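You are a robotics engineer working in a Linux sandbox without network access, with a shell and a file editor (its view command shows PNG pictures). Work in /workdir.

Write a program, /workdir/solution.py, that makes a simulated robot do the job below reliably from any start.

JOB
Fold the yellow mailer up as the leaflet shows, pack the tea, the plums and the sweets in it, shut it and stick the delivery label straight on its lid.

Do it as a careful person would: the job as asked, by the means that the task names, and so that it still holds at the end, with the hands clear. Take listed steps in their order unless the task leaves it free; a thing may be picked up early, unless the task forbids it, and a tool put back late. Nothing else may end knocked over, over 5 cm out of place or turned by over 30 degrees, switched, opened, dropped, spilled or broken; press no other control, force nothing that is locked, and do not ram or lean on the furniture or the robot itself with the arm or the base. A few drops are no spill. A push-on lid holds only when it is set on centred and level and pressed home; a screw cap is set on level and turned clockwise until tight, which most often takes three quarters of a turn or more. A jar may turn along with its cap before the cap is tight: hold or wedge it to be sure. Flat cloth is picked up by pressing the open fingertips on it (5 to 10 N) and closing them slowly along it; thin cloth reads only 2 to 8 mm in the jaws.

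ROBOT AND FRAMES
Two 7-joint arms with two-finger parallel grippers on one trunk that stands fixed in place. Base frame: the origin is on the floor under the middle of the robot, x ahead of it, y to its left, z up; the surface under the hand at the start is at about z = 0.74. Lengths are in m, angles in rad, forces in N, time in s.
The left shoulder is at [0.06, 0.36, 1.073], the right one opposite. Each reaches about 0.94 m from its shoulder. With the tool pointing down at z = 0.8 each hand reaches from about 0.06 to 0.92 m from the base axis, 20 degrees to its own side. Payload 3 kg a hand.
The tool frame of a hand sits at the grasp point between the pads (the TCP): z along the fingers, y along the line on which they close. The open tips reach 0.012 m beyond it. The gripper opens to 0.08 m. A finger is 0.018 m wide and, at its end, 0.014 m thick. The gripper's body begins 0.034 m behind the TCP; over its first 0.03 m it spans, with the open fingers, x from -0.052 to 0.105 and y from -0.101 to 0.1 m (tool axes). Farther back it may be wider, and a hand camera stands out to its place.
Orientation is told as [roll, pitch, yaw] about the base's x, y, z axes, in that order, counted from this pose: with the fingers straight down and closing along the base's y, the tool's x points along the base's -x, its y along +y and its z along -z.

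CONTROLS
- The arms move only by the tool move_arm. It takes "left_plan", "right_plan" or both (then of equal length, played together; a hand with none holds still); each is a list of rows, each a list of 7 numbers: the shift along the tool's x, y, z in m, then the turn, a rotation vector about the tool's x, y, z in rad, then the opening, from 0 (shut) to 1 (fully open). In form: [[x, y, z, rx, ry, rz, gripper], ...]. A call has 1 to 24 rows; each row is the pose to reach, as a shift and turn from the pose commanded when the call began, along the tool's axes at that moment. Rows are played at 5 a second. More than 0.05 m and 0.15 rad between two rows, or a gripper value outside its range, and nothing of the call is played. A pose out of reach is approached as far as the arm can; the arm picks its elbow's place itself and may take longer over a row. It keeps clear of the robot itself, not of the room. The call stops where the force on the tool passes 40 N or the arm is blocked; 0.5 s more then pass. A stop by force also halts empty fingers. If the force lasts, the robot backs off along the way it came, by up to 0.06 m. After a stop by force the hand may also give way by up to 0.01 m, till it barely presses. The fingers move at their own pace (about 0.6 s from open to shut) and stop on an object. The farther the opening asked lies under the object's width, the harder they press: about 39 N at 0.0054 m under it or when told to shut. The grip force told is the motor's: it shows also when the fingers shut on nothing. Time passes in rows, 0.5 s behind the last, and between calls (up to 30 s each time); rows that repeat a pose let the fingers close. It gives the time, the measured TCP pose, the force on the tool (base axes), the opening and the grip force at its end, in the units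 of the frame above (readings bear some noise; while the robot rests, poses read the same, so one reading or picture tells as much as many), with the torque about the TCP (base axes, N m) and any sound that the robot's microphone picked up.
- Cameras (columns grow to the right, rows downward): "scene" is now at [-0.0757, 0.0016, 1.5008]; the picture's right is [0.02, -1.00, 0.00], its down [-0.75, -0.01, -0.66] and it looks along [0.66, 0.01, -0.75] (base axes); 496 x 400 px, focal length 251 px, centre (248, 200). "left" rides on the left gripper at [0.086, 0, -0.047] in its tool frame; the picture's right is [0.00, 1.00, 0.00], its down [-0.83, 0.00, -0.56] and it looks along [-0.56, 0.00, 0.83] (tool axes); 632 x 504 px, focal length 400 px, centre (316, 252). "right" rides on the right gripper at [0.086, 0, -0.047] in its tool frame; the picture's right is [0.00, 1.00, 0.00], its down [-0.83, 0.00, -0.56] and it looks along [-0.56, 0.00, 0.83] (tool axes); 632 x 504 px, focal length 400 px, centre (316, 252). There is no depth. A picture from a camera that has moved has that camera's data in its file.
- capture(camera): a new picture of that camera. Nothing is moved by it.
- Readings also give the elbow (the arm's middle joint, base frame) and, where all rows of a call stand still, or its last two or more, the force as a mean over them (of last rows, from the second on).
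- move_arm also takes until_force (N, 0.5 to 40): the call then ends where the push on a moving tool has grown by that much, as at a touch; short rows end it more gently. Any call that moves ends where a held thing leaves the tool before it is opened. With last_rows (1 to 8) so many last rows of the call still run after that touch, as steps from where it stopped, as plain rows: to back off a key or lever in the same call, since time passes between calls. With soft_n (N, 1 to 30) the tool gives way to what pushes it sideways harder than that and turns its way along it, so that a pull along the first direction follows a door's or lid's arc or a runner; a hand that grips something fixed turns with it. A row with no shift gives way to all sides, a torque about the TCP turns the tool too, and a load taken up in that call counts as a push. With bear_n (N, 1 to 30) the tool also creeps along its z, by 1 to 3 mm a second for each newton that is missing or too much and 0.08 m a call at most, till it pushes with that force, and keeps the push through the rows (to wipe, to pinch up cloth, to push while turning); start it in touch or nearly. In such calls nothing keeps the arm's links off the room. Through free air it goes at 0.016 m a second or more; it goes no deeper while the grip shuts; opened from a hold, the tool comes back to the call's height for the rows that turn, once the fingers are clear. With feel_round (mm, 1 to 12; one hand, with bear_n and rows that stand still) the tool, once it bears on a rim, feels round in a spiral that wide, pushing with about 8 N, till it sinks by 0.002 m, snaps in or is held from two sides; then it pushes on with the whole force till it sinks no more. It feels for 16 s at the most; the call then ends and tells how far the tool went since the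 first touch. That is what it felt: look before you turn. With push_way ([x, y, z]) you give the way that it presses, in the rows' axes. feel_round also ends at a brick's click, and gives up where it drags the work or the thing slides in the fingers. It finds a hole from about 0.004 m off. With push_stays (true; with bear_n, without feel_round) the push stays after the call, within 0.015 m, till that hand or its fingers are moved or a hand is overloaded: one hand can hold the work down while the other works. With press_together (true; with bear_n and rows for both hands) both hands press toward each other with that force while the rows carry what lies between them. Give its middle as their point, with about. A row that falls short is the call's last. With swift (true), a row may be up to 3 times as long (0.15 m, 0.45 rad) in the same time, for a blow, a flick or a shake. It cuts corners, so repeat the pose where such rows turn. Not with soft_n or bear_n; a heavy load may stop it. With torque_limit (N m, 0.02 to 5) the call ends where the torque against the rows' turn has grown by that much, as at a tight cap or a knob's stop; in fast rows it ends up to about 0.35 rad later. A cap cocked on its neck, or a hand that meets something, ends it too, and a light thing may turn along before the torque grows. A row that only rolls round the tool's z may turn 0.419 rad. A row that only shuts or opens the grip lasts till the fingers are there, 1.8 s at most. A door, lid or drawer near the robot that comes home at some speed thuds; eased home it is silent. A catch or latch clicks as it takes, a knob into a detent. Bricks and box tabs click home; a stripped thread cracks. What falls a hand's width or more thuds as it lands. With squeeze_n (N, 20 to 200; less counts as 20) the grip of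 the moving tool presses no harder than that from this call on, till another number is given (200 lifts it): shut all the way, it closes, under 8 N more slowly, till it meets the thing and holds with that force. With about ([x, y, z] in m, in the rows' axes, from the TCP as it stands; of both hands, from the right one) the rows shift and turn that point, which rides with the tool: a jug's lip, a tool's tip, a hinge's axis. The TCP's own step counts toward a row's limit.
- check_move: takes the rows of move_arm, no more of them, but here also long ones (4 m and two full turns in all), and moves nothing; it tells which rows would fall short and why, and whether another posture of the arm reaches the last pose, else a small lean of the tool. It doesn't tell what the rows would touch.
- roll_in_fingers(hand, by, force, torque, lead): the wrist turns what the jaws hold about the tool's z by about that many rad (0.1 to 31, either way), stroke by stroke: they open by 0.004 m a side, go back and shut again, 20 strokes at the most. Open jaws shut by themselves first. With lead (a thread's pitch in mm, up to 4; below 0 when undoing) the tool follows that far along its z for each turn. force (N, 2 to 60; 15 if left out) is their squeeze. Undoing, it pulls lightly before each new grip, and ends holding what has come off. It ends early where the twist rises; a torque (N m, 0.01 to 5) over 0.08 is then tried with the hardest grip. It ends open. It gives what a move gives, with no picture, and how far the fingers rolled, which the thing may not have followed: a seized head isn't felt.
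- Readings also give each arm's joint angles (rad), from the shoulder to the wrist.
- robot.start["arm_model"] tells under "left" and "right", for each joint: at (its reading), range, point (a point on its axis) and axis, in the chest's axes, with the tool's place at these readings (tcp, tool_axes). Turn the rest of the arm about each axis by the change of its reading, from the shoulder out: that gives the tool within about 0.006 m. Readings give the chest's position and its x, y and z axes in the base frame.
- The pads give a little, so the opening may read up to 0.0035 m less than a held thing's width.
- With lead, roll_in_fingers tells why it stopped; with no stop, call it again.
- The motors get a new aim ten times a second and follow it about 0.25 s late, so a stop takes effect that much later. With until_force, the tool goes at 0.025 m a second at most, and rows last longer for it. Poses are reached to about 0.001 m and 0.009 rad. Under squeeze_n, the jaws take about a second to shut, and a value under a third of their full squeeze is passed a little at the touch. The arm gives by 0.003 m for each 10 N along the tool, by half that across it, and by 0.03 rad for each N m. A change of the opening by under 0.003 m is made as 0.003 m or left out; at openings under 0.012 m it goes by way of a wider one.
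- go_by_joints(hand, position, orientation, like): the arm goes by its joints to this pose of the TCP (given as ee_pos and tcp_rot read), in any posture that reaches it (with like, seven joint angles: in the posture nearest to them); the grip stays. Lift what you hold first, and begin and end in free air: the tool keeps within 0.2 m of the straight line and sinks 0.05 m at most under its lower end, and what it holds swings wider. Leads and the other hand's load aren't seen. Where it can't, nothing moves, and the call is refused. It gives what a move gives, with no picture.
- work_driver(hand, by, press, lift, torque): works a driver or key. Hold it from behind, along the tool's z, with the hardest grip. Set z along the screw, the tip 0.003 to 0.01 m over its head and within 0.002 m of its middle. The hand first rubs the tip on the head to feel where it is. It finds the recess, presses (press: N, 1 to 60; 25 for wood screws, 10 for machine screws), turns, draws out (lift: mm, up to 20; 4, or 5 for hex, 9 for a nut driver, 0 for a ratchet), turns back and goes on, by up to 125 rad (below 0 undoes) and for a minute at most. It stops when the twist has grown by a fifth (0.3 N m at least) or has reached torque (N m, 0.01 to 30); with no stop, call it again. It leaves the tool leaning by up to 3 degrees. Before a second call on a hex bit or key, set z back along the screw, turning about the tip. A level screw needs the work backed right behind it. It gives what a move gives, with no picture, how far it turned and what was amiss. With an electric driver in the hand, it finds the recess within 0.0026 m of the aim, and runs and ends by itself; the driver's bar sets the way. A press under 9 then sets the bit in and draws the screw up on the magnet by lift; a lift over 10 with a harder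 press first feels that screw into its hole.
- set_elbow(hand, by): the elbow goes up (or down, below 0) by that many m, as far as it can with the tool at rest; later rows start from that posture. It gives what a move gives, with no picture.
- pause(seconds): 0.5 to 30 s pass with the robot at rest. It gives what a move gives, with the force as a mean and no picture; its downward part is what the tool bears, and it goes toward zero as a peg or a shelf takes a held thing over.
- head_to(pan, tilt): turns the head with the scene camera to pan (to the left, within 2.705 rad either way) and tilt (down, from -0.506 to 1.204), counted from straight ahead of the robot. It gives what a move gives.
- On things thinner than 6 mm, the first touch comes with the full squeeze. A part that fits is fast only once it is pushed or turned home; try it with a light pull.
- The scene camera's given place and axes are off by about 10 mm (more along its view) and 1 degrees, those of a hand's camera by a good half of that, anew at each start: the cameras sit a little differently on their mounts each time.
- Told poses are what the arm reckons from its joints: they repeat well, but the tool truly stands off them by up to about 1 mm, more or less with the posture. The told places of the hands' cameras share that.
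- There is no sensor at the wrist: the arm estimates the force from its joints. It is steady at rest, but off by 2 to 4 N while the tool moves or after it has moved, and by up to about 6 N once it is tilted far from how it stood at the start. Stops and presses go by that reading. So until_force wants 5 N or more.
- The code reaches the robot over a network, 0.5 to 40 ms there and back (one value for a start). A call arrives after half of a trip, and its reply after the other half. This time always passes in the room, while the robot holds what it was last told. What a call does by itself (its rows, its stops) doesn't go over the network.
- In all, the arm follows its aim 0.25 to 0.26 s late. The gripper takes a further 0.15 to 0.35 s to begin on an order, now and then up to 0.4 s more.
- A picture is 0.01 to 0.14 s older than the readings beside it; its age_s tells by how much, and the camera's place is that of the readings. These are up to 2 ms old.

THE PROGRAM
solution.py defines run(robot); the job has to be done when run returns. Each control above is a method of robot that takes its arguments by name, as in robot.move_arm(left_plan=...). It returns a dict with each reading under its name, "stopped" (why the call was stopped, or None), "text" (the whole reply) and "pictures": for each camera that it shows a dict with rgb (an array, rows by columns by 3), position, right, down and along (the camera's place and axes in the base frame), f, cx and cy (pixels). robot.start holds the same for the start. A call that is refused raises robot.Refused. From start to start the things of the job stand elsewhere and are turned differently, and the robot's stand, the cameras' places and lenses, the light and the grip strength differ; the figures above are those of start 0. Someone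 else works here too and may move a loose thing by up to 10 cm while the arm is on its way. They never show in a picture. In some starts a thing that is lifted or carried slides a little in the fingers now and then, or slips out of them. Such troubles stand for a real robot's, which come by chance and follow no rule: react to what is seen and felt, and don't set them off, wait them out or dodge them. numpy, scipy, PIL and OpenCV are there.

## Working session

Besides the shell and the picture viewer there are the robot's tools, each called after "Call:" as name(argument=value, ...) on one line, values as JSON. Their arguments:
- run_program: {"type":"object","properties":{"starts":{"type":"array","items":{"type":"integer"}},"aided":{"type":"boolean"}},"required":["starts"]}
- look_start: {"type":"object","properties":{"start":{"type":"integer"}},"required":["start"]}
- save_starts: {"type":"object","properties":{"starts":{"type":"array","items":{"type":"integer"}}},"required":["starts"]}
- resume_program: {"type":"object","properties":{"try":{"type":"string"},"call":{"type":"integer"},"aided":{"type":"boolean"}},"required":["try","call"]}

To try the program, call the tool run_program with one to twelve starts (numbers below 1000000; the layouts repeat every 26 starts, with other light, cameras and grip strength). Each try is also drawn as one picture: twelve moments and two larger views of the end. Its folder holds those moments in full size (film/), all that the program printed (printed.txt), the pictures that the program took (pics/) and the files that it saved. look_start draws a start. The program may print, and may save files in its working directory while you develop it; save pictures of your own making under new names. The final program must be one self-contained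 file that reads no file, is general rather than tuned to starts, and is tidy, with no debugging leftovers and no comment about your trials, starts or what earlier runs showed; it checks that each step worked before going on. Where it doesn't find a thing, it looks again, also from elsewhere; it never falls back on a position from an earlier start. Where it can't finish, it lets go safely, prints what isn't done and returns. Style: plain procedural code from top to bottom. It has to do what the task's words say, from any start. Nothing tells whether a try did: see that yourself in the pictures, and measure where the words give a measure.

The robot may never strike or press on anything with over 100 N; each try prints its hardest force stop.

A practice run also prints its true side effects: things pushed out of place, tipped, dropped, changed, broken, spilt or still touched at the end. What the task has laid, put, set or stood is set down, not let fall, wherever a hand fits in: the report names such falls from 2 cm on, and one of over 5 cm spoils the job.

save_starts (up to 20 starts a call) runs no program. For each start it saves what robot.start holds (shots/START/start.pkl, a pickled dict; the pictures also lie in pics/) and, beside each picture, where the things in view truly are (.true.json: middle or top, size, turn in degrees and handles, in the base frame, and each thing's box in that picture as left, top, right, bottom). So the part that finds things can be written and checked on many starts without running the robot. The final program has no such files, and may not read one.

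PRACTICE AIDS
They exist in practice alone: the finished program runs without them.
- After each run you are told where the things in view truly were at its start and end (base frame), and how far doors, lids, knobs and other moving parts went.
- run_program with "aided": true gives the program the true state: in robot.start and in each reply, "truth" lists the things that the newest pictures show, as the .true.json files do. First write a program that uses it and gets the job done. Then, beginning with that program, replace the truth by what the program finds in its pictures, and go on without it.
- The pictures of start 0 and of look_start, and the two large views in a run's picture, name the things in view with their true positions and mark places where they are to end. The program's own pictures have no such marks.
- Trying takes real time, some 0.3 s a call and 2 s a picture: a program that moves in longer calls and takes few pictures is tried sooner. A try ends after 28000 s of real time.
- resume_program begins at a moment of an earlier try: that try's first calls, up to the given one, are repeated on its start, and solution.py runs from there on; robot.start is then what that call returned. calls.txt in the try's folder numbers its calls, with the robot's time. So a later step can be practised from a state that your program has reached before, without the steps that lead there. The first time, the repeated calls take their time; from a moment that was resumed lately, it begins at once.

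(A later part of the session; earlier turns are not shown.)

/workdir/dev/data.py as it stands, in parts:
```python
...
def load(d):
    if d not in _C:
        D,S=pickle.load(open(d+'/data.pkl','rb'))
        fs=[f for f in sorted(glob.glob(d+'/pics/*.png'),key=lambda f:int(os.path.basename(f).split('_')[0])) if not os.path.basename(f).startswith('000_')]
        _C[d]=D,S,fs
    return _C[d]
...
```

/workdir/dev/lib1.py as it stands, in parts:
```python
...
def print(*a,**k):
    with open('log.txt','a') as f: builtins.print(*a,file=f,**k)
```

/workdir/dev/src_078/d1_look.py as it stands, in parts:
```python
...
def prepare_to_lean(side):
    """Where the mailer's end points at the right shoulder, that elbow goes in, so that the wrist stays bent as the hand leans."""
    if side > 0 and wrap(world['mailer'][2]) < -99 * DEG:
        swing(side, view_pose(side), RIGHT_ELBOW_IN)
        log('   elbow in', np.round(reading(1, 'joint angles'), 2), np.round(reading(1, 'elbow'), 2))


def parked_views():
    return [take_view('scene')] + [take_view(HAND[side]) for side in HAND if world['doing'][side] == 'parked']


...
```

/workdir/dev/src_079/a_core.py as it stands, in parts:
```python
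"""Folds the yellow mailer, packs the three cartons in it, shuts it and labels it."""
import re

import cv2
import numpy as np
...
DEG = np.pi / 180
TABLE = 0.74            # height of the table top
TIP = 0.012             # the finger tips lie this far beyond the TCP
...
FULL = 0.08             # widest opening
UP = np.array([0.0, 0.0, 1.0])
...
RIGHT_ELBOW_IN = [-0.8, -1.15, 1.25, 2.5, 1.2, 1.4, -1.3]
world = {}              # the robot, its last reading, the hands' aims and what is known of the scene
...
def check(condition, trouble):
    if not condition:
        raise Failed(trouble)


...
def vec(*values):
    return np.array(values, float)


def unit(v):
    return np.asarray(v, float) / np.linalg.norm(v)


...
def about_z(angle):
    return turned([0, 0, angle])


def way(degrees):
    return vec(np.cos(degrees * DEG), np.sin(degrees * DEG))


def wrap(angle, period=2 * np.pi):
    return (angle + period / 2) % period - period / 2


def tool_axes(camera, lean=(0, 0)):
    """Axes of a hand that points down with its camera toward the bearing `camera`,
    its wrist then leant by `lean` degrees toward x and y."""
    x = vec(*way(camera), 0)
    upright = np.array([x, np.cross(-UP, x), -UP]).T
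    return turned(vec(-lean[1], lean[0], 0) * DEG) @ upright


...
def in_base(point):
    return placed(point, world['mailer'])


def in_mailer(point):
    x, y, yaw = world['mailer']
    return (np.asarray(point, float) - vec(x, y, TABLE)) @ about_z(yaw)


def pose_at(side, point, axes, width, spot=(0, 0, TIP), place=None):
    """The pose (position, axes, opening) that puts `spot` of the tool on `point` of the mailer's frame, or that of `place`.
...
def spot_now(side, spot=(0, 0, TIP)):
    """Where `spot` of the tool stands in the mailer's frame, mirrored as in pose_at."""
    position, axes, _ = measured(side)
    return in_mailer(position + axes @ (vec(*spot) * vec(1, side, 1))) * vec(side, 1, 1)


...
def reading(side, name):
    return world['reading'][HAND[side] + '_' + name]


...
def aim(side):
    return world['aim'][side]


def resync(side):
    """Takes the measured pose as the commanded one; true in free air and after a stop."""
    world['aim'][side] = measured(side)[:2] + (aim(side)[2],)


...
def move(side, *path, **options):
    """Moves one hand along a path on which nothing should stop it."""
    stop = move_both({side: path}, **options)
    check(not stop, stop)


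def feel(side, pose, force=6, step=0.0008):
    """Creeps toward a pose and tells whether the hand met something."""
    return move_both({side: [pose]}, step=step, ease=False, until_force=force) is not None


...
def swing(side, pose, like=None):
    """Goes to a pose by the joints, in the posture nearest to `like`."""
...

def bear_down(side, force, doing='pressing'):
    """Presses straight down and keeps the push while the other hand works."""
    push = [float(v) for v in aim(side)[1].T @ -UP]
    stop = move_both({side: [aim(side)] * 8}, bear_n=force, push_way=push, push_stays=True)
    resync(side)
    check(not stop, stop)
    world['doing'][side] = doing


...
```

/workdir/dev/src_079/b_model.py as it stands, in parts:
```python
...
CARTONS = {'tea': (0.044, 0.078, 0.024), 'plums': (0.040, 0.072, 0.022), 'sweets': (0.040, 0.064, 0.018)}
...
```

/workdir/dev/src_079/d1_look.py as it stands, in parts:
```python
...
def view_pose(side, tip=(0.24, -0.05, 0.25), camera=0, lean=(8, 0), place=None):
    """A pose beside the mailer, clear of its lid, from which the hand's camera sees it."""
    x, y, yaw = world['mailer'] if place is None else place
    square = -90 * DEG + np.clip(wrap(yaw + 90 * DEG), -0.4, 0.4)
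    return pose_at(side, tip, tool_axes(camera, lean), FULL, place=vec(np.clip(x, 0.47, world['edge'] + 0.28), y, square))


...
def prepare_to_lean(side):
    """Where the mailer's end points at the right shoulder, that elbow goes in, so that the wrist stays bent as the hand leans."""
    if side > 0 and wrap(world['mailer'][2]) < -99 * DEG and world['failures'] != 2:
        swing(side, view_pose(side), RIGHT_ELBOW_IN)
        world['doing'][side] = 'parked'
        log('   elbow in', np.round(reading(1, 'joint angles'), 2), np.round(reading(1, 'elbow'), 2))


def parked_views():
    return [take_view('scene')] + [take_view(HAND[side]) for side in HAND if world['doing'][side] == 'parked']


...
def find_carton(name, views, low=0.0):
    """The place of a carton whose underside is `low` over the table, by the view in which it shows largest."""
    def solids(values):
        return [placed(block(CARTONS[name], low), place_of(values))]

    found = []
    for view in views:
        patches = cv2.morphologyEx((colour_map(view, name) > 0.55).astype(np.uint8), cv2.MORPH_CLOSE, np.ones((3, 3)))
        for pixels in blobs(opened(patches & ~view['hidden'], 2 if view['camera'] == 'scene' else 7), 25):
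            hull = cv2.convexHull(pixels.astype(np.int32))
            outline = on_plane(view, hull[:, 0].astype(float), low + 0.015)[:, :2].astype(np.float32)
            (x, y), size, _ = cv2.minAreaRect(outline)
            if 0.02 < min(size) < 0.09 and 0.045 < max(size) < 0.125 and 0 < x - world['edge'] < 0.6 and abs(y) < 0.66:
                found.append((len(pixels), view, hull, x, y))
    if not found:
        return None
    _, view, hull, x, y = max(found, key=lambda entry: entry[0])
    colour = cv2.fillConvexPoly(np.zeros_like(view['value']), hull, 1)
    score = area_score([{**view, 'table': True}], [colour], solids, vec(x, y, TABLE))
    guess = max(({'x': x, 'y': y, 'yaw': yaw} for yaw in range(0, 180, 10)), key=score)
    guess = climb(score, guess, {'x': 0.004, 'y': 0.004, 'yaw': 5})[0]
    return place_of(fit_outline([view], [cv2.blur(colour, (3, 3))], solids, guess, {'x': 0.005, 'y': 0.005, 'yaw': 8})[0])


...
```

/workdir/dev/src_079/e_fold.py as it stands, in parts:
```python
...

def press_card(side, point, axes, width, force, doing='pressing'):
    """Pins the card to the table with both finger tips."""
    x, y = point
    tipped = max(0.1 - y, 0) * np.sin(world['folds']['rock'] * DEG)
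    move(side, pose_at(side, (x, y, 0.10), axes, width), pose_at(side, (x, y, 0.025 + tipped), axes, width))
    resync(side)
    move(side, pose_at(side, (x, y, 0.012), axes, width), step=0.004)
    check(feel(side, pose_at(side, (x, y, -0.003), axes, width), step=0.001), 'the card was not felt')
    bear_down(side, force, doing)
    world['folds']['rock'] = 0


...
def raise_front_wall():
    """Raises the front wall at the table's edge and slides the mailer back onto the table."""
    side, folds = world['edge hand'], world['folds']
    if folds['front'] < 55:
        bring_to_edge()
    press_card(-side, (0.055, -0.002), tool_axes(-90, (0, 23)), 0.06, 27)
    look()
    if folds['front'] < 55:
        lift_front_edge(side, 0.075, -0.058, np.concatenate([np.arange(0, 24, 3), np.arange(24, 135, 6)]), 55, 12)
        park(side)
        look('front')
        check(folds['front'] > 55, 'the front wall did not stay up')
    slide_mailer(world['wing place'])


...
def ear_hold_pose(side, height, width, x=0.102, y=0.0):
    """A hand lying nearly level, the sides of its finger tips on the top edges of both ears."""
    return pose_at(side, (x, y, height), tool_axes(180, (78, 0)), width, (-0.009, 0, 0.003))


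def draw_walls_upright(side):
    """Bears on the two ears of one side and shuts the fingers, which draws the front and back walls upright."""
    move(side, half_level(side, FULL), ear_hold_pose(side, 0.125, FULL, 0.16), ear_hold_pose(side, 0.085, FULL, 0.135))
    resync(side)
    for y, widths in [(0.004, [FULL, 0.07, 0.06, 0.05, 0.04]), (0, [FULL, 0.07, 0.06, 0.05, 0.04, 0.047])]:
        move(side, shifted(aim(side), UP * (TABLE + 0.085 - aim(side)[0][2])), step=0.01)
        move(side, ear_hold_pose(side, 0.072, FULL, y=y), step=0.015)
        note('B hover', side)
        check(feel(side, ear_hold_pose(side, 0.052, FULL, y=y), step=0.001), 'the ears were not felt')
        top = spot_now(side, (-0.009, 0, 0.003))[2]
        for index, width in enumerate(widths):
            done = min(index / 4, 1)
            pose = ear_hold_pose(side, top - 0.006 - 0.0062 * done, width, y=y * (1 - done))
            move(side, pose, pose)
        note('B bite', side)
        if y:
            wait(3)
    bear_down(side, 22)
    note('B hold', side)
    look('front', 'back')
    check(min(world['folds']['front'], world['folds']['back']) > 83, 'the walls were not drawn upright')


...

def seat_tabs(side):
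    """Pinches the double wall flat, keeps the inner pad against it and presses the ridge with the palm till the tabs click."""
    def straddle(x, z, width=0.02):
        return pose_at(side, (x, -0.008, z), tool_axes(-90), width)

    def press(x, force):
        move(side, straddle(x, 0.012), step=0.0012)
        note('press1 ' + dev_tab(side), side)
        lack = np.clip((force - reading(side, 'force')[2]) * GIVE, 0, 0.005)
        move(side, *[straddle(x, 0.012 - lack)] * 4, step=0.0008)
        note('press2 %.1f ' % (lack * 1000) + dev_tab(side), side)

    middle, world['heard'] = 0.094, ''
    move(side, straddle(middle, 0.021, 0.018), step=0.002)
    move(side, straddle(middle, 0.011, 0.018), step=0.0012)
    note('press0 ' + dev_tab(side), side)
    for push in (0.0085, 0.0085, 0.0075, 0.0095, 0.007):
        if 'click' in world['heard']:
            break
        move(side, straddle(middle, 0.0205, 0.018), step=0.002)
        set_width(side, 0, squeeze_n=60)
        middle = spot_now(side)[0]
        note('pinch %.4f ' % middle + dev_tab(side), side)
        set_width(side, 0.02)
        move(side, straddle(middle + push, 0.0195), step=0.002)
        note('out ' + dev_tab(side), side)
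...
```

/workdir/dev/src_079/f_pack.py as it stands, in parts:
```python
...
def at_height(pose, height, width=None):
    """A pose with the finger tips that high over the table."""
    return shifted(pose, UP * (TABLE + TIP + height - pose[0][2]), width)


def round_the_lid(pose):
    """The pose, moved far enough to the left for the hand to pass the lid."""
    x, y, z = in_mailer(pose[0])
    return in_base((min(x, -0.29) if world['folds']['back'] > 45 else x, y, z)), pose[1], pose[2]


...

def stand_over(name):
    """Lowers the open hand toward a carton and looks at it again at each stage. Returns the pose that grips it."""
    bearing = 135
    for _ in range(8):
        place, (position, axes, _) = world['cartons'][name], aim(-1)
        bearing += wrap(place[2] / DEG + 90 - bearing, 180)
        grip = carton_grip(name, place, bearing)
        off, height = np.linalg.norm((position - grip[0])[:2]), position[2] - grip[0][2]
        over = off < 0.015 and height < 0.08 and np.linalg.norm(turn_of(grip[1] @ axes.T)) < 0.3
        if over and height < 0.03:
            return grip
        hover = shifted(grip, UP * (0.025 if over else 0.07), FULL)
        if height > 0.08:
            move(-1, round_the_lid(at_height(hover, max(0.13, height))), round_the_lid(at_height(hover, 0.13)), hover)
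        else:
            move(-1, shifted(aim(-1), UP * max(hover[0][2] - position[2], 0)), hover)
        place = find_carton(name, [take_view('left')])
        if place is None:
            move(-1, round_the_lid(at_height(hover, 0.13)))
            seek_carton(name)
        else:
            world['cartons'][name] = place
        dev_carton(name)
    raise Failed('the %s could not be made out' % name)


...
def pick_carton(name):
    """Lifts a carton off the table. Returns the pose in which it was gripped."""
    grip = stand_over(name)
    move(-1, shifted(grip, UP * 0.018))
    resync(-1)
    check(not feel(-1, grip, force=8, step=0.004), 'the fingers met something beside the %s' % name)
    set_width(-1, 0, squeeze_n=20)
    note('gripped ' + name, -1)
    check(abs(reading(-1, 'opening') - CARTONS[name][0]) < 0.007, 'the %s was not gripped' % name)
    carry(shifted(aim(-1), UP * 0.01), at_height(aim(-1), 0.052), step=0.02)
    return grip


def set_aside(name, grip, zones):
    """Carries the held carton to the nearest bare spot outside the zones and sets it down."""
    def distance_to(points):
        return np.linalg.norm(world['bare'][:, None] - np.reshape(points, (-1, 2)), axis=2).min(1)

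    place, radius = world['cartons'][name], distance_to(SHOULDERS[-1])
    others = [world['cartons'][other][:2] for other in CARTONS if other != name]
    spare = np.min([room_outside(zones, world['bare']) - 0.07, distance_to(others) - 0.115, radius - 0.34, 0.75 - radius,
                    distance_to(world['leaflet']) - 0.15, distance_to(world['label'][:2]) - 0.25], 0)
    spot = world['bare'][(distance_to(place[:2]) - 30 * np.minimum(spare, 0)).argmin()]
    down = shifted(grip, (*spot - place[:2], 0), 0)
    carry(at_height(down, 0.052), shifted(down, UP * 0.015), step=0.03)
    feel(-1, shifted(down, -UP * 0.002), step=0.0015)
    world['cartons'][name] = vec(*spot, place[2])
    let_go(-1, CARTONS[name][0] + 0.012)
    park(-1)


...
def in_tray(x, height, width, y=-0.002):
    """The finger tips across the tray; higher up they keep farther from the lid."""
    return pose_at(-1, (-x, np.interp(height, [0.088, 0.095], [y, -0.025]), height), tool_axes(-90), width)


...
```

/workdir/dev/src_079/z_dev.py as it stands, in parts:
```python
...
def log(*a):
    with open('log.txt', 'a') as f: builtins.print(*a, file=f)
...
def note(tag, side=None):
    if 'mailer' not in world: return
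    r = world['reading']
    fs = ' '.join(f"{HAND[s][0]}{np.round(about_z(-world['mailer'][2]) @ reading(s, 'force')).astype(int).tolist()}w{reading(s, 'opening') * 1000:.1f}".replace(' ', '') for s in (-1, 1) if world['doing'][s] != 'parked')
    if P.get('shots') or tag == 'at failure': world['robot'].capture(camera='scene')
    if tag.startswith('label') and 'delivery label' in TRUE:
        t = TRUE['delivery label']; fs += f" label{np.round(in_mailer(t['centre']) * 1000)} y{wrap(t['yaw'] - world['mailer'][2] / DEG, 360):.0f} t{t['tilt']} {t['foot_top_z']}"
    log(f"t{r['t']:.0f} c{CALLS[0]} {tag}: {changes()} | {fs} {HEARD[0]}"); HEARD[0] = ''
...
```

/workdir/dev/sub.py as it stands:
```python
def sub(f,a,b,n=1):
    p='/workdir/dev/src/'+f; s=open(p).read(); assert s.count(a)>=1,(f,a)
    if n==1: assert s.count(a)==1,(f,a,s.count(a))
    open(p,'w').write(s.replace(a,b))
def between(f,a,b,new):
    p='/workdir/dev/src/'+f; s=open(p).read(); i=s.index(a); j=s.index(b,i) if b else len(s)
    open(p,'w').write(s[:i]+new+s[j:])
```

```bash
cd /workdir && cat dev/src/h_label.py dev/src/i_job.py dev/src/z_dev.py; cat dev/r7.py; cat dev/sub.py; cat dev/brief.sh; cat dev/all.sh
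```

```text
# ---------------------------------------------------------------- the label
# The right hand handles the label. Its y runs from the end that is pinched to the far end.

LABEL_SPOT = (0.02, 0, 0)       # where the leaflet shows it on the lid
LABEL_CREEP = 0.005             # it moves this far toward its far end while it is pinned


def label_pose(place, y, height, width=0.0, lean=35):
    """The hand leaning toward the near end of a label at `place`, with its tips `y` from the label's middle."""
    return pose_at(1, (0, y, height), tool_axes(0, (0, -lean)), width, place=place)


def can_follow(path):
    text = world['robot'].check_move(right_plan=plan_rows(aim(1), path[::len(path) // 8 + 1] + path[-1:]))['text']
    log('posture', np.round(reading(1, 'joint angles'), 2), text[:90])
    return 'fall short' not in text


def prepare_for(path):
    """Goes high over a path, in a posture from which the wrist can follow it."""
    for wrist in (0, -2.3, 2.3):
        try:
            swing(1, at_height(path[0], 0.28), POSTURES[1][:4] + [wrist, 0.6, -1.5 - 0.8 * wrist])
        except Failed:
            continue
        if can_follow(path):
            return
    raise Failed('the label is out of reach')


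def picking_path(place, lean):
    """The front pad carries the free end of the label upward; then the rear finger draws near."""
    def under(angle, gap, width):
        edge = vec(0, -0.0133, FEEDER[2]) + 0.0267 * vec(0, *way(180 - angle))
        tip = edge + 0.014 * vec(0, *way(lean - 90)) - gap * vec(0, *way(lean))
        return pose_at(1, tip, tool_axes(0, (0, -lean)), width, (0, width / 2, TIP), place)

    wide, top = (0.014 * way(lean)[0] + 0.005) / way(lean)[1], 65 - lean
    start = under(0, 0.007, wide)
    rising = [under(angle, np.interp(angle, [0, 8], [0.001, -0.0005]), wide) for angle in np.linspace(0, top, 11)]
    closing = [under(top, -0.0005, width) for width in np.arange(0.022, wide - 0.003, 0.0035)[::-1]]
    return [shifted(start, -0.04 * start[1][:, 2]), start, *rising, *closing]


def is_on_feeder():
    view = take_view('right')
    patch = painted(view, [placed(block((0.04, 0.04, 0), FEEDER[2], 0.015), world['label'])]) & ~view['hidden']
    log('   feeder', np.round(np.percentile(view['value'][patch], [25, 50, 75]), 2))
    return np.percentile(view['value'][patch], 75) > 0.8


def take_label():
    """Lifts the free end of the label, pinches it and peels the label off its feeder. The more the hand can lean, the better."""
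    find_label()
    place = world['label']
    prepare_for(picking_path(place, 17))
    lean = next((lean for lean in (35, 28, 22) if can_follow(picking_path(place, lean + 4))), 17)
    path = picking_path(place, lean)
    move(1, path[0])
    resync(1)
    move(1, path[1], step=0.004)
    move(1, *path[2:13], step=0.001, ease=False)
    note('label raised %d' % lean, 1)
    move(1, *path[12:], step=0.0007, ease=False)
    note('label lifted', 1)
    set_width(1, 0, squeeze_n=20)
    note('label pinched', 1)
    move(1, *[label_pose(place, y, FEEDER[2] + z, lean=lean) for y, z in [(-0.013, 0.032), (-0.005, 0.05), (0.006, 0.068)]], step=0.005, ease=False)
    move(1, label_pose(place, -0.02, 0.22, lean=17), step=0.03)
    note('label peeled', 1)
    check(not is_on_feeder(), 'the label stayed on its feeder')
    world['label taken'] = True


def laying_path(place):
    """The far end of the label meets the lid, and the rest is rolled down till only the pinched end stands up."""
    hanging = [label_pose(place, y, LID_TOP + z) for y, z in [(0.005, 0.075), (0.004, 0.054), (-0.007, 0.044), (-0.0145, 0.032), (-0.018, 0.021)]]
    return hanging + [label_pose(place, y, LID_TOP + z, lean=lean) for y, z, lean in [(-0.017, 0.013, 25), (-0.015, 0.0095, 10), (-0.0135, 0.0085, -6)]]


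def peel_finger_off(place):
    """The rear finger pins the label to the lid while the front one, which sticks to the glue, draws away."""
    def opening(width, height, lean):
        return pose_at(1, (0, -0.0133, LID_TOP + height), tool_axes(0, (0, lean)), width, (0, width / 2, TIP), place)

    move(1, *[opening(width, 0.0095, 7) for width in (0.012, 0.018, 0.024, 0.03, 0.03)], ease=False)
    note('label opened', 1)
    check(feel(1, opening(0.03, 0.003, 24), force=8, step=0.0004), 'the label was not felt')
    position, axes, width = aim(1)
    note('label pinned', 1)
    move(1, *[(position + axes[:, 1] * (wider - width) / 2, axes, wider) for wider in [*np.arange(width, FULL, 0.004), FULL, FULL]], ease=False)
    note('label peeled', 1)
    move(1, shifted(aim(1), UP * 0.03), step=0.008)
    note('label off', 1)


def lay_label():
    place = vec(*in_base(vec(*LABEL_SPOT) - (0, LABEL_CREEP, 0))[:2], world['mailer'][2])
    path = laying_path(place)
    set_width(1, 0, squeeze_n=20)
    prepare_for(path)
    move(1, path[0], step=0.03)
    resync(1)
    note('label over', 1)
    move(1, *path[1:5], step=0.003, ease=False)
    note('label touching', 1)
    move(1, *path[5:], step=0.003, turn=0.08, ease=False)
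    note('label down', 1)
    peel_finger_off(place)


def label_on_lid():
    """The middle of the label in the mailer's frame and its slant in degrees, or None if it is not on the lid."""
    look()
    xs, ys = np.meshgrid(np.arange(-0.083, 0.083, 0.0005), np.arange(-0.051, 0.054, 0.0005))
    points = in_base(np.dstack([xs, ys, np.full_like(xs, LID_TOP)]))
    views = [take_view(camera) for camera in HAND.values()]
    paper = np.mean([sample(colour_map(view, 'mailer'), project(view, points)[0]) for view in views], 0) < 0.5
    for pixels in blobs(opened(paper, 21), 6000)[:1]:
        middle, size, angle = cv2.minAreaRect((vec(xs.min(), ys.min()) + pixels * 0.0005).astype(np.float32))
        log('   label seen', np.round(np.array(middle) * 1000, 1), np.round(np.array(size) * 1000, 1), round(angle, 1))
        return vec(*middle, 0), wrap(angle + 90 * (size[0] > size[1]), 180)
    return None


def smooth_label(middle):
    def over(y, height):
        return pose_at(1, middle + (0, y, LID_TOP + height), tool_axes(-90), 0.022)

    move(1, over(0.026, 0.04))
    for y in (0.026, 0, -0.026):
        move(1, over(y, 0.02), over(y, 0.008), step=0.012)
        check(feel(1, over(y, -0.012), force=9, step=0.001), 'the lid was not felt')
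        note('label pressed', 1)
        wait(1)
        move(1, over(y, 0.02), step=0.012)


def stick_label():
    if not world['label taken']:
        take_label()
    if not (world['failures'] and aim(1)[2] and label_on_lid()):
        lay_label()
        park(1)
    found = label_on_lid()
    check(found, 'the label is not on the lid')
    smooth_label(found[0])
    park(1)
    found = label_on_lid()
    note('label end')
    check(found and abs(found[1]) < 5, 'the label does not lie straight on the lid')


# ---------------------------------------------------------------- the job

TRIES = 5


def let_all_go():
    """Sets down what a hand carries, lets go of the card and takes both hands clear."""
    for side in sorted(HAND, key=lambda side: world['doing'][side] != 'moving'):
        if world['doing'][side] == 'parked':
            continue
        resync(side)
        if aim(side)[2] == 0:
            if reading(side, 'opening') > 0.015:
                feel(side, at_height(aim(side), 0), step=0.003)
            move_both({side: [shifted(aim(side), width=reading(side, 'opening') + 0.02)]})
        draw_back(side)
        park(side)


def attempt(step, *arguments, panels=()):
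    """Does a step; when it fails, takes the hands clear, looks at how things stand and does it again."""
    for count in range(TRIES):
        try:
            if count:
                let_all_go()
                if step is not survey:
                    look(*panels)
            world['failures'] = count
            return step(*arguments)
        except Failed as trouble:
            log('   FAILED', step.__name__, arguments, trouble)
            note('at failure')
            if count == TRIES - 1:
                raise
            print('Once more, as %s.' % trouble)


def job():
    """The steps: what each does, its function and arguments, and the panels that it moves."""
    yield 'finding the things', survey, (), ()
    yield 'choosing where to work', choose_places, (), ()
    yield 'creasing the back wall', crease_back_wall, (), ('back', 'rock')
    yield 'raising the front wall', raise_front_wall, (), ('front', 'back', 'rock')
    yield 'raising the back wall', raise_back_wall, (), ('back', 'lid', 'rock')
    for side in (world['wing hand'], -world['wing hand']):
        yield 'folding the ears in', fold_ears, (side,), ('front', 'back', ('front ear', side), ('back ear', side))
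    for side in HAND:
        yield 'folding the side walls', fold_side_wall, (side,), ('front', 'back', ('outer', side), ('inner', side))
    for name in CARTONS:
        yield 'packing the ' + name, pack_carton, (name,), ()
    for side in HAND:
        yield 'folding the wings of the lid', fold_wing, (side,), ('lid', ('wing', side))
    yield 'shutting the lid', shut_lid, (), ('lid', 'tuck')
    yield 'sticking the label on', stick_label, (), ()


def run(robot):
    world.update(robot=robot, reading=robot.start, heard='', doing=dict.fromkeys(HAND, 'moving'), edge=0.4, cartons={}, greys={},
                 mounts={camera: np.zeros(6) for camera in CAMERAS}, folds=dict.fromkeys([*PANELS, 'rock'], 0.0))
    world['aim'] = {side: measured(side) for side in HAND}
    world.update({'side walls': dict.fromkeys(HAND, 'flat'), 'label taken': False})
    dev_init(robot)
    for task, step, arguments, panels in job():
        try:
            attempt(step, *arguments, panels=panels)
            dev_step(task)
        except (Failed, robot.Refused) as trouble:
            print('Not done: %s and all that follows it, as %s.' % (task, trouble))
            try:
                let_all_go()
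            except (Failed, robot.Refused):
                print('The hands could not be taken clear.')
            return
    print('The mailer is folded, packed, shut and labelled.')


# ---------------------------------------------------------------- dev harness
import builtins, os, pickle, time, copy
np.set_printoptions(precision=4, suppress=True, linewidth=200)
SHORT = {'front wall': 'front', 'back wall': 'back', 'lid': 'lid', 'tuck flap': 'tuck'}
for _s, _h in HAND.items():
    for _a, _b in [('front ear', 'front ear'), ('back ear', 'back ear'), ('lid wing', 'wing'), ('outer wall', 'outer'), ('wall top', 'top'), ('inner wall', 'inner')]:
        SHORT[_h + ' ' + _a] = (_b, _s)
TRUE, P, CALLS, SHOTS, DATA, HEARD, LAST = {}, {}, [0], [], [], [''], {}
def log(*a):
    with open('log.txt', 'a') as f: builtins.print(*a, file=f)
def nm(k): return k if isinstance(k, str) else 'LR'[k[1] > 0] + ''.join(w[0] if ' ' in k[0] else w[:3] for w in k[0].split())
def take_truth(r):
    for t in r.get('truth') or []:
        n = t['name'].replace('yellow mailer ', '')
        TRUE[SHORT.get(n, n)] = dict(t, call=CALLS[0])
def changes():
    out = []
    for k, t in TRUE.items():
        if 'now' in t and abs(t['now'] - LAST.get(k, 0)) > 1.5:
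            out.append(f"{nm(k)}={t['now']:.0f}"); LAST[k] = t['now']
    t = TRUE.get('yellow mailer')
    if t and 'mailer' in world:
        d = in_mailer(t['centre']) * 1000
        out.insert(0, f"M[{d[0]:.0f},{d[1]:.0f},{wrap(t['yaw'] - world['mailer'][2] / DEG, 360):.0f}]t{t['tilt']}")
    return ' '.join(out)
def note(tag, side=None):
    if 'mailer' not in world: return
    r = world['reading']
    fs = ' '.join(f"{HAND[s][0]}{np.round(about_z(-world['mailer'][2]) @ reading(s, 'force')).astype(int).tolist()}w{reading(s, 'opening') * 1000:.1f}".replace(' ', '') for s in (-1, 1) if world['doing'][s] != 'parked')
    if P.get('shots') or tag == 'at failure': world['robot'].capture(camera='scene')
    if tag.startswith('label') and 'delivery label' in TRUE:
        t = TRUE['delivery label']; fs += f" label{np.round(in_mailer(t['centre']) * 1000)} y{wrap(t['yaw'] - world['mailer'][2] / DEG, 360):.0f} t{t['tilt']} {t['foot_top_z']}"
    log(f"t{r['t']:.0f} c{CALLS[0]} {tag}: {changes()} | {fs} {HEARD[0]}"); HEARD[0] = ''
class Counting:
    def __init__(self, robot): self.r = robot; self.start = robot.start; self.Refused = robot.Refused
    def __getattr__(self, n):
        f = getattr(self.r, n)
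        def g(**k):
            CALLS[0] += 1
            try: r = f(**k)
            except self.Refused as e:
                log('   REFUSED', CALLS[0], n, str(e)[:200]); raise
            take_truth(r); HEARD[0] += str(r.get('heard') or '')
            if n == 'capture':
                SHOTS.append(dict(camera=k['camera'], reading={a: b for a, b in world['reading'].items() if a not in ('pictures', 'truth', 'text')}, truth=r.get('truth'), call=CALLS[0]))
            if r.get('stopped') and 'until_force' not in k: log('   STOP', CALLS[0], r['stopped'][:110])
            for l in r.get('text', '').split('\n'):
                if ('short' in l or 'out of reach' in l) and n not in ('capture', 'set_elbow', 'check_move'): log('   TEXT', CALLS[0], l[:200])
            return r
        return g
def dev_init(robot):
    world['robot'] = Counting(robot); take_truth(robot.start)
def record(kind, count, **more):
    DATA.append(dict(kind=kind, shots=list(range(len(SHOTS) - count, len(SHOTS))), true=copy.deepcopy(TRUE), call=CALLS[0], t=world['reading']['t'],
                     world=copy.deepcopy({k: v for k, v in world.items() if k not in ('robot', 'reading', 'bare')}), **more))
    pickle.dump((DATA, SHOTS), open('data.pkl', 'wb'))
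def dev_look(views, panels, values, fit):
    record('look', len(views), panels=panels, values=values)
    t = TRUE.get('yellow mailer')
    if not t:
        log(f"t{world['reading']['t']:.0f} c{CALLS[0]} LOOK fit{fit:.2f} {values['x']:.3f} {values['y']:.3f} {values['yaw']:.1f}", ' '.join(f"{nm(k)}={values[k]:.0f}" for k in panels)); return values
    true = {k: TRUE[k]['now'] for k in world['folds'] if k in TRUE and 'now' in TRUE[k]}
    true['rock'] = t['tilt'] if t['tilt'] > 3 else 0
    back = 0.058 * (1 - np.cos(true['rock'] * DEG)) * way(t['yaw'] + 90)
    true.update(x=t['centre'][0] - back[0], y=t['centre'][1] - back[1], yaw=t['yaw'])
    err = ' '.join(f"{nm(k)}={true.get(k, -1):.0f}{values[k] - true.get(k, 0):+.0f}" for k in world['folds'] if k in panels or abs(values[k] - true.get(k, values[k])) > 6)
    log(f"t{world['reading']['t']:.0f} c{CALLS[0]} LOOK{len(views)} fit{fit:.2f} at {true['x']:.3f} {true['y']:.3f} {true['yaw']:.0f} err[{(values['x'] - true['x']) * 1000:.1f},{(values['y'] - true['y']) * 1000:.1f},{wrap(values['yaw'] - true['yaw'], 360):.1f}] {err} || {changes().partition(' ')[2]}")
    if P.get('truth') and true.get('back', 0) > 5 and true.get('lid', 0) < 60:
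        return {**values, **true}
    return values
def dev_survey():
    record('survey', len(SHOTS))
    log(f"t{world['reading']['t']:.0f} edge {world['edge']:.4f} mailer {world['mailer']} leaflet {world['leaflet'][[0, -1]].ravel()} bare {len(world['bare'])}")
    for n in CARTONS: dev_carton(n)
    t = TRUE.get('delivery label')
    if t: log('   label err', np.round((world['label'][:2] - t['centre'][:2]) * 1000, 1), round(wrap(world['label'][2] / DEG - t['yaw'], 360), 1))
def dev_carton(n):
    record('carton', 1, name=n)
    t, p = TRUE.get(n), world['cartons'][n]
    if t: log('   ', n, 'at', np.round(in_mailer(t['centre']) * 1000), 'tilt', t['tilt'], 'err', np.round((p[:2] - t['centre'][:2]) * 1000, 1), round(wrap(p[2] / DEG - t['yaw'], 180), 1))
    else: log('   ', n, 'seen at', np.round(in_mailer(vec(*p[:2], TABLE)) * 1000), round(wrap((p[2] - world['mailer'][2]) / DEG, 180)))
def dev_packed():
    log('    tray', *[f"{n}{np.round(in_mailer(TRUE[n]['centre']) * 1000).astype(int).tolist()}" for n in CARTONS if n in TRUE and abs(in_mailer(TRUE[n]['centre'])[0]) < 0.12])
def dev_tab(side):
    if ('inner', side) not in TRUE: return ''
    o, t, i = (TRUE[k, side]['now'] for k in ('outer', 'top', 'inner'))
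    x, z = vec(0.098, 0.0015) + 0.061 * way(o) + 0.007 * way(o + t) + 0.0615 * way(o + t + i)
    return '(%.1f %.1f %.1f tab %.1f %.1f)' % (o, t, i, x * 1000, z * 1000)
class Enough(Exception): pass
def dev_step(task):
    log(f"t{world['reading']['t']:.0f} c{CALLS[0]} DONE {task}")
    if P.get('last') == task: raise Enough()
_run = run
def run(robot):
    try: _run(robot)
    except Enough: pass
    except Exception:
        import traceback; log(traceback.format_exc()); raise
def sub(f,a,b,n=1):
    p='/workdir/dev/src/'+f; s=open(p).read(); assert s.count(a)>=1,(f,a)
    if n==1: assert s.count(a)==1,(f,a,s.count(a))
    open(p,'w').write(s.replace(a,b))
def between(f,a,b,new):
    p='/workdir/dev/src/'+f; s=open(p).read(); i=s.index(a); j=s.index(b,i) if b else len(s)
    open(p,'w').write(s[:i]+new+s[j:])
#!/bin/bash
# brief summary of the last (or given) run
cd /workdir; n=${1:-$(ls runs | cut -d_ -f1 | sort -n | tail -1)}
for d in runs/${n}_*; do echo "== $d $(grep -m1 '^plan' $d/log.txt | tr -s ' ' | cut -c5-)"; grep -E "FAILED|TEXT|REFUSED|STOP|Error|label seen|tray .*sweets" $d/log.txt | grep -v "left the tool" | cut -c1-${W:-150} | head -${N:-8}; grep DONE $d/log.txt | tail -1; done
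#!/bin/bash
# mock + differential IK for the given layouts
cd /workdir; a=("$@"); h=$(( (${#a[@]}+1)/2 ))
(python3 dev/mock.py ${a[@]:0:$h} 2>&1 | grep -E "Not done|Error|error") & (python3 dev/mock.py ${a[@]:$h} 2>&1 | grep -E "Not done|Error|error"); wait
python3 dev/dik.py "$@" | sed -E 's/[LR]:(park|take_label|let_all_go|draw_back|survey)\([^)]*\) ?//g; s/[LR]:[a-z_]*\(J[1-4] -?0\.0[0-9] [^)]*\) ?//g'
```

```bash
cd /workdir && python3 - <<'EOF'
exec(open('dev/sub.py').read())
# 1 tabs
sub('e_fold.py', "def seat_tabs(side):", "def seat_tabs(side, firmness):")
sub('e_fold.py', "    for push in (0.0085, 0.0085, 0.0075, 0.0095, 0.007):\n", "    for push in firmness + vec(0, 0.0008, 0.0016, -0.001, 0.002):\n")
sub('e_fold.py', "        seat_tabs(side)\n", "        seat_tabs(side, 0.0105 if second else 0.0095)\n")
# 2 B hold
sub('e_fold.py', "pose = ear_hold_pose(side, top - 0.006 - 0.0062 * done, width, y=y * (1 - done))", "pose = ear_hold_pose(side, top - 0.006 - 0.0062 * done, width, 0.102 - 0.0035 * done, y * (1 - done))")
# 3 elbow
sub('a_core.py', "import re\n", "import re\nfrom contextlib import suppress\n")
between('d1_look.py', "    if side > 0 and wrap(world['mailer'][2]) < -99", "def parked_views", """    if side > 0 and wrap(world['mailer'][2]) < -99 * DEG:
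        with suppress(Failed):
            swing(side, view_pose(side), RIGHT_ELBOW_IN)
        world['doing'][side] = 'parked'
        log('   elbow in', np.round(reading(1, 'joint angles'), 2), np.round(reading(1, 'elbow'), 2))


""")
# 4 label
sub('h_label.py', "(0.014 * way(lean)[0] + 0.005)", "(0.014 * way(lean)[0] + 0.009)")
# 5 pull clear
sub('f_pack.py', "def stand_over(name):", '''def pull_from_mailer(name):
    """Drags a carton that lies too near the side wall for a grip outward, under the finger tips."""
    x, y, _ = in_mailer(vec(*world['cartons'][name][:2], TABLE))
    if world['side walls'][-1] != 'latched' or not (-0.205 < x < -0.1 and abs(y) < 0.12):
        return

    def tips(out, height):
        return pose_at(-1, (out, y, height), tool_axes(180, (45, 0)), 0, (-0.009, 0, TIP))

    move(-1, round_the_lid(at_height(aim(-1), 0.15)), tips(0.24, 0.12), tips(0.008 - x, 0.075))
    resync(-1)
    check(feel(-1, tips(0.008 - x, 0.01), step=0.0012), 'the %s was not felt' % name)
    height = spot_now(-1, (-0.009, 0, TIP))[2] - 0.001
    note('pull %.3f' % height, -1)
    move(-1, tips(0.26, height), step=0.006)
    note('pulled', -1)
    move(-1, tips(0.26, 0.13), in_tray(-0.27, 0.13, FULL))
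    world['cartons'][name][:2] = in_base((-0.252, y, 0))[:2]


def stand_over(name):''')
sub('f_pack.py', "    for _ in range(8):\n        place, (position", "    for _ in range(8):\n        pull_from_mailer(name)\n        place, (position")
sub('f_pack.py', "check(abs(reading(-1, 'opening') - CARTONS[name][0]) < 0.007, 'the %s was not gripped' % name)", "check(0.015 < reading(-1, 'opening') < CARTONS[name][0] + 0.007, 'the %s was not gripped' % name)")
# 6 bare spots
sub('f_pack.py', "distance_to(world['label'][:2]) - 0.25], 0)", "distance_to(world['label'][:2]) - 0.25, 0.63 - world['bare'][:, 1]], 0)")
sub('d1_look.py', "and abs(y) < 0.66:", "and -0.66 < y < left_end:")
sub('d1_look.py', "    found = []\n    for view in views:", "    found, left_end = [], max(0.66, world['bare'][:, 1].max() + 0.05)\n    for view in views:")
# 7 holder
sub('a_core.py', '''def bear_down(side, force, doing='pressing'):
    """Presses straight down and keeps the push while the other hand works."""
    push = [float(v) for v in aim(side)[1].T @ -UP]''', '''def bear_down(side, force, doing='pressing', slant=0.0):
    """Presses down, with that slant toward the mailer's front, and keeps the push while the other hand works."""
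    push = [float(v) for v in aim(side)[1].T @ about_z(world['mailer'][2]) @ unit((0, -slant, -1))]''')
sub('e_fold.py', "def press_card(side, point, axes, width, force, doing='pressing'):", "def press_card(side, point, axes, width, force, doing='pressing', slant=0.0):")
sub('e_fold.py', "    bear_down(side, force, doing)\n    world", "    bear_down(side, force, doing, slant)\n    world")
sub('e_fold.py', "0.06, 27)\n", "0.06, 27, slant=0.25)\n")
EOF
grep -n "label" runs/079_start26/log.txt | cut -c1-220 | head -30; grep -B3 -A3 "STOP" runs/079_start26/log.txt | cut -c1-200 | tail -40
```

```text
2:label [ 0.4848 -0.3784 -1.6513] (0.060292188078165054, 0.07902733981609344) [[55, 55]] 1.5022448
7:   label err [-0.2  0.6] 0.4
187:label [ 0.4847 -0.3785 -1.6495] (0.06082630157470703, 0.08045196533203125) [[54, 54]] 1.5381138
191:   FAILED stick_label () stopped in row 11 (right hand): the force on the tool passed its limit at 40 N (the readings are from after the stop); the commanded pose is now the measured one
194:label [ 0.4849 -0.3786 -1.6489] (0.06123395636677742, 0.08054737001657486) [[52, 52]] 1.5429038
198:   FAILED stick_label () stopped in row 10 (right hand): the force on the tool passed its limit at 40 N (the readings are from after the stop); the commanded pose is now the measured one
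201:label [ 0.4851 -0.3782 -1.649 ] (0.06091665104031563, 0.08101560920476913) [[54, 54]] 1.545392
204:t951 c534 label raised 35: M[1,-0,-0]t0 | r[-1,1,2]w28.3 label[473. -99.  82.] y-10 t0 [0.815, 0.829] 
205:t953 c535 label lifted: M[1,-0,-0]t0 | r[1,-1,0]w22.3 label[473. -99.  83.] y-10 t0 [0.815, 0.83] 
206:t959 c536 label pinched: M[1,-0,-0]t0 | r[1,0,2]w1.0 label[474. -96.  86.] y-10 t0 [0.815, 0.837] 
207:t964 c538 label peeled: M[1,-0,-0]t0 | r[0,2,1]w0.7 label[ 470. -116.  198.] y-9 t75 [0.899, 0.976] 
210:t970 c543 label over: M[1,-0,-0]t0 | r[0,0,1]w0.7 label[ 20.  12. 118.] y1 t58 [0.824, 0.892] 
211:t975 c544 label touching: M[1,-0,-0]t0 | r[-1,-1,2]w0.7 label[19. -0. 81.] y1 t24 [0.803, 0.839] 
212:t978 c545 label down: M[1,-0,-0]t0 | r[-1,0,1]w0.7 label[20.  7. 76.] y-0 t0 [0.802, 0.83] 
213:t980 c546 label opened: M[1,-0,-0]t0 | r[-1,2,2]w30.0 label[20.  8. 76.] y-0 t0 [0.802, 0.829] 
214:t983 c547 label pinned: M[1,-0,-0]t0 | r[-1,1,1]w30.0 label[20.  9. 75.] y-0 t0 [0.802, 0.829] 
215:t986 c548 label peeled: M[1,-0,-0]t0 | r[-1,3,4]w78.5 label[19. -3. 62.] y-0 t0 [0.801, 0.804] 
216:t988 c549 label off: M[1,-0,-0]t0 | r[0,0,-1]w78.2 label[19. -3. 62.] y-0 t0 [0.801, 0.804] 
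218:   label seen [18.7 -5.5] [61.5 81. ] -0.0
219:t999 c559 label pressed: M[-0,-3,-0]t0 | r[0,0,1]w20.9 label[19. -4. 62.] y-0 t0 [0.801, 0.804] 
220:t1006 c563 label pressed: M[-0,-3,-0]t0 | r[-1,0,2]w20.9 label[19. -4. 62.] y-0 t0 [0.801, 0.804] 
221:t1014 c567 label pressed: M[-0,-3,-0]t0 | r[0,0,2]w20.9 label[18. -4. 62.] y-0 t0 [0.8, 0.804] 
223:   label seen [19.2 -5.2] [80.5 61.5] 90.0
224:t1022 c576 label end: M[0,-3,0]t0 |  label[18. -5. 62.] y0 t0 [0.8, 0.804] 
225:t1022 c576 DONE sticking the label on
t508 c281 level: M[0,-1,-0]t0 Rout=90 Rinn=84 Rbe=90 | l[1,0,23]w45.6 r[3,-1,3]w45.4 
t510 c282 t0: M[0,-1,-0]t0 Rinn=111 | l[3,1,22]w45.8 r[2,2,3]w40.8 
t512 c283 z30: M[-1,-1,-0]t0 Rinn=140 | l[1,0,22]w45.8 r[2,0,6]w25.4 
   STOP 284 stopped in row 4 (right hand): the held thing left the tool; the commanded pose is now the measured one
t518 c287 press0 (89.2 75.4 95.6 tab 81.6 3.8): M[-1,-1,-0]t0 Rtop=75 Rinn=96 | l[1,1,22]w45.6 r[-5,-6,19]w18.0 
t521 c289 pinch 0.0944 (90.1 66.9 113.0 tab 91.5 3.7): M[-1,-1,-0]t0 Rtop=67 Rinn=113 | l[1,0,22]w45.6 r[-3,2,3]w9.1 
t523 c291 out (90.2 65.4 114.4 tab 91.4 3.9): M[-1,-1,-0]t0 | l[2,0,22]w45.6 r[-9,1,6]w21.1 
--
t606 c332 level: M[1,-1,-1]t0 Lfe=90 Lout=90 | l[-3,1,3]w45.6 r[2,1,3]w2.9 
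t608 c333 t0: M[-0,-1,-1]t0 Linn=111 | l[-5,1,1]w40.3 r[2,-1,3]w2.9 
t610 c334 z30: M[1,-1,-1]t0 Linn=141 | l[-2,0,7]w25.9 r[4,0,4]w2.9 
   STOP 337 stopped in row 4 (left hand): the held thing left the tool; the commanded pose is now the measured one
t616 c338 press0 (89.2 63.1 105.1 tab 79.2 5.7): M[-1,-2,-0]t0 Linn=105 Ltop=63 | l[2,-1,26]w19.0 r[-1,2,2]w2.9 
   STOP 339 stopped in row 5 (left hand): the held thing left the tool; the commanded pose is now the measured one
t619 c341 pinch 0.0956 (90.5 58.1 121.4 tab 91.5 4.6): M[-0,-2,-0]t0 Linn=121 Ltop=58 | l[-4,0,5]w8.9 r[3,0,3]w2.9 
t623 c343 out (90.4 53.5 122.5 tab 88.1 5.2): M[-3,-2,-0]t0 Ltop=54 | l[7,-1,6]w20.4 r[-4,2,1]w2.9 
t625 c344 press1 (89.7 69.7 107.0 tab 87.9 3.6): M[-3,-2,-0]t0 Linn=107 Ltop=70 | l[5,-1,21]w19.9 r[-5,3,0]w2.9 
--
label [ 0.4847 -0.3785 -1.6495] (0.06082630157470703, 0.08045196533203125) [[54, 54]] 1.5381138
posture [ 0.01 -0.56 -0.06  2.82 -0.07  0.58 -1.48] every row is in reach
posture [ 0.01 -0.56 -0.06  2.82 -0.07  0.58 -1.48] every row is in reach
   STOP 504 stopped in row 11 (right hand): the force on the tool passed its limit at 40 N (the readings are from after th
   FAILED stick_label () stopped in row 11 (right hand): the force on the tool passed its limit at 40 N (the readings are from after the stop); the commanded pose is now the measured one
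t907 c505 at failure: M[0,-0,-0]t0 | r[0,2,0]w28.3 
t914 c511 LOOK3 fit1.00 at 0.541 0.101 -85 err[0.4,0.6,0.4] lid=92+14 || 
label [ 0.4849 -0.3786 -1.6489] (0.06123395636677742, 0.08054737001657486) [[52, 52]] 1.5429038
posture [-0.   -0.55 -0.04  2.81 -0.05  0.59 -1.5 ] every row is in reach
posture [-0.   -0.55 -0.04  2.81 -0.05  0.59 -1.5 ] every row is in reach
   STOP 518 stopped in row 10 (right hand): the force on the tool passed its limit at 40 N (the readings are from after th
   FAILED stick_label () stopped in row 10 (right hand): the force on the tool passed its limit at 40 N (the readings are from after the stop); the commanded pose is now the measured one
t926 c519 at failure: M[1,-0,-0]t0 | r[0,-1,-1]w28.3 
t933 c525 LOOK3 fit1.00 at 0.541 0.101 -85 err[0.4,0.7,0.4] lid=92+14 || 
```

```bash
cd /workdir && ls runs/079_start26 | head -20; sed -n '500,506p;516,520p;529,535p' runs/079_start26/calls.txt | cut -c1-260; python3 - <<'EOF'
import pickle,numpy as np
D,S=pickle.load(open('runs/079_start26/data.pkl','rb'))
for s in S:
    if 500<=s['call']<=545:
        r=s['reading']; print(s['call'],s['camera'],np.round(r['right_ee_pos'],3),np.round(r['right_elbow'],3),np.round(r['right_joint angles'],2), r.get('stopped'))
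EOF
```

```text
calls.txt
data.pkl
film
film.png
log.txt
pics
printed.txt
solution.py
500 900.5 s go_by_joints
501 900.5 s check_move
502 900.5 s check_move
503 903.9 s move_arm
504 906.8 s move_arm
505 906.8 s capture
506 908.0 s move_arm
516 919.9 s check_move
517 923.3 s move_arm
518 926.0 s move_arm
519 926.0 s capture
520 927.1 s move_arm
529 939.2 s check_move
530 939.2 s check_move
531 942.5 s move_arm
532 945.0 s move_arm
533 950.3 s move_arm
534 951.2 s move_arm
535 953.3 s move_arm
505 scene [ 0.452 -0.377  0.818] [ 0.12  -0.597  1.289] [ 1.5  -0.74 -1.91  2.74 -2.48  0.58  0.26] stopped in row 11 (right hand): the force on the tool passed its limit at 40 N (the readings are from after the stop); the commanded pose is now the measured one
509 scene [ 0.515 -0.144  1.002] [ 0.116 -0.332  1.394] [ 0.28 -0.06  0.14  2.35  0.19  0.82 -1.37] None
510 right [ 0.515 -0.144  1.002] [ 0.116 -0.332  1.394] [ 0.28 -0.06  0.14  2.35  0.19  0.82 -1.37] None
511 left [ 0.515 -0.144  1.002] [ 0.116 -0.332  1.394] [ 0.28 -0.06  0.14  2.35  0.19  0.82 -1.37] None
513 right [ 0.455 -0.379  0.958] [ 0.054 -0.348  1.399] [-0.18 -0.28  0.13  2.7   0.07  0.73 -0.1 ] None
519 scene [ 0.452 -0.377  0.818] [ 0.12  -0.598  1.288] [ 1.5  -0.74 -1.91  2.74 -2.49  0.58  0.26] stopped in row 10 (right hand): the force on the tool passed its limit at 40 N (the readings are from after the stop); the commanded pose is now the measured one
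523 scene [ 0.515 -0.144  1.001] [ 0.117 -0.331  1.393] [ 0.22 -0.06  0.19  2.34  0.19  0.83 -1.39] None
524 right [ 0.515 -0.144  1.001] [ 0.117 -0.331  1.393] [ 0.22 -0.06  0.19  2.34  0.19  0.83 -1.39] None
525 left [ 0.515 -0.144  1.001] [ 0.117 -0.331  1.393] [ 0.22 -0.06  0.19  2.34  0.19  0.83 -1.39] None
527 right [ 0.453 -0.378  0.96 ] [ 0.05  -0.348  1.399] [-0.16 -0.29  0.12  2.7   0.06  0.72 -0.09] None
539 right [ 0.461 -0.376  0.972] [ 0.011 -0.54   1.341] [ 0.9  -0.69 -1.07  2.79 -1.05  0.68 -0.81] None
```

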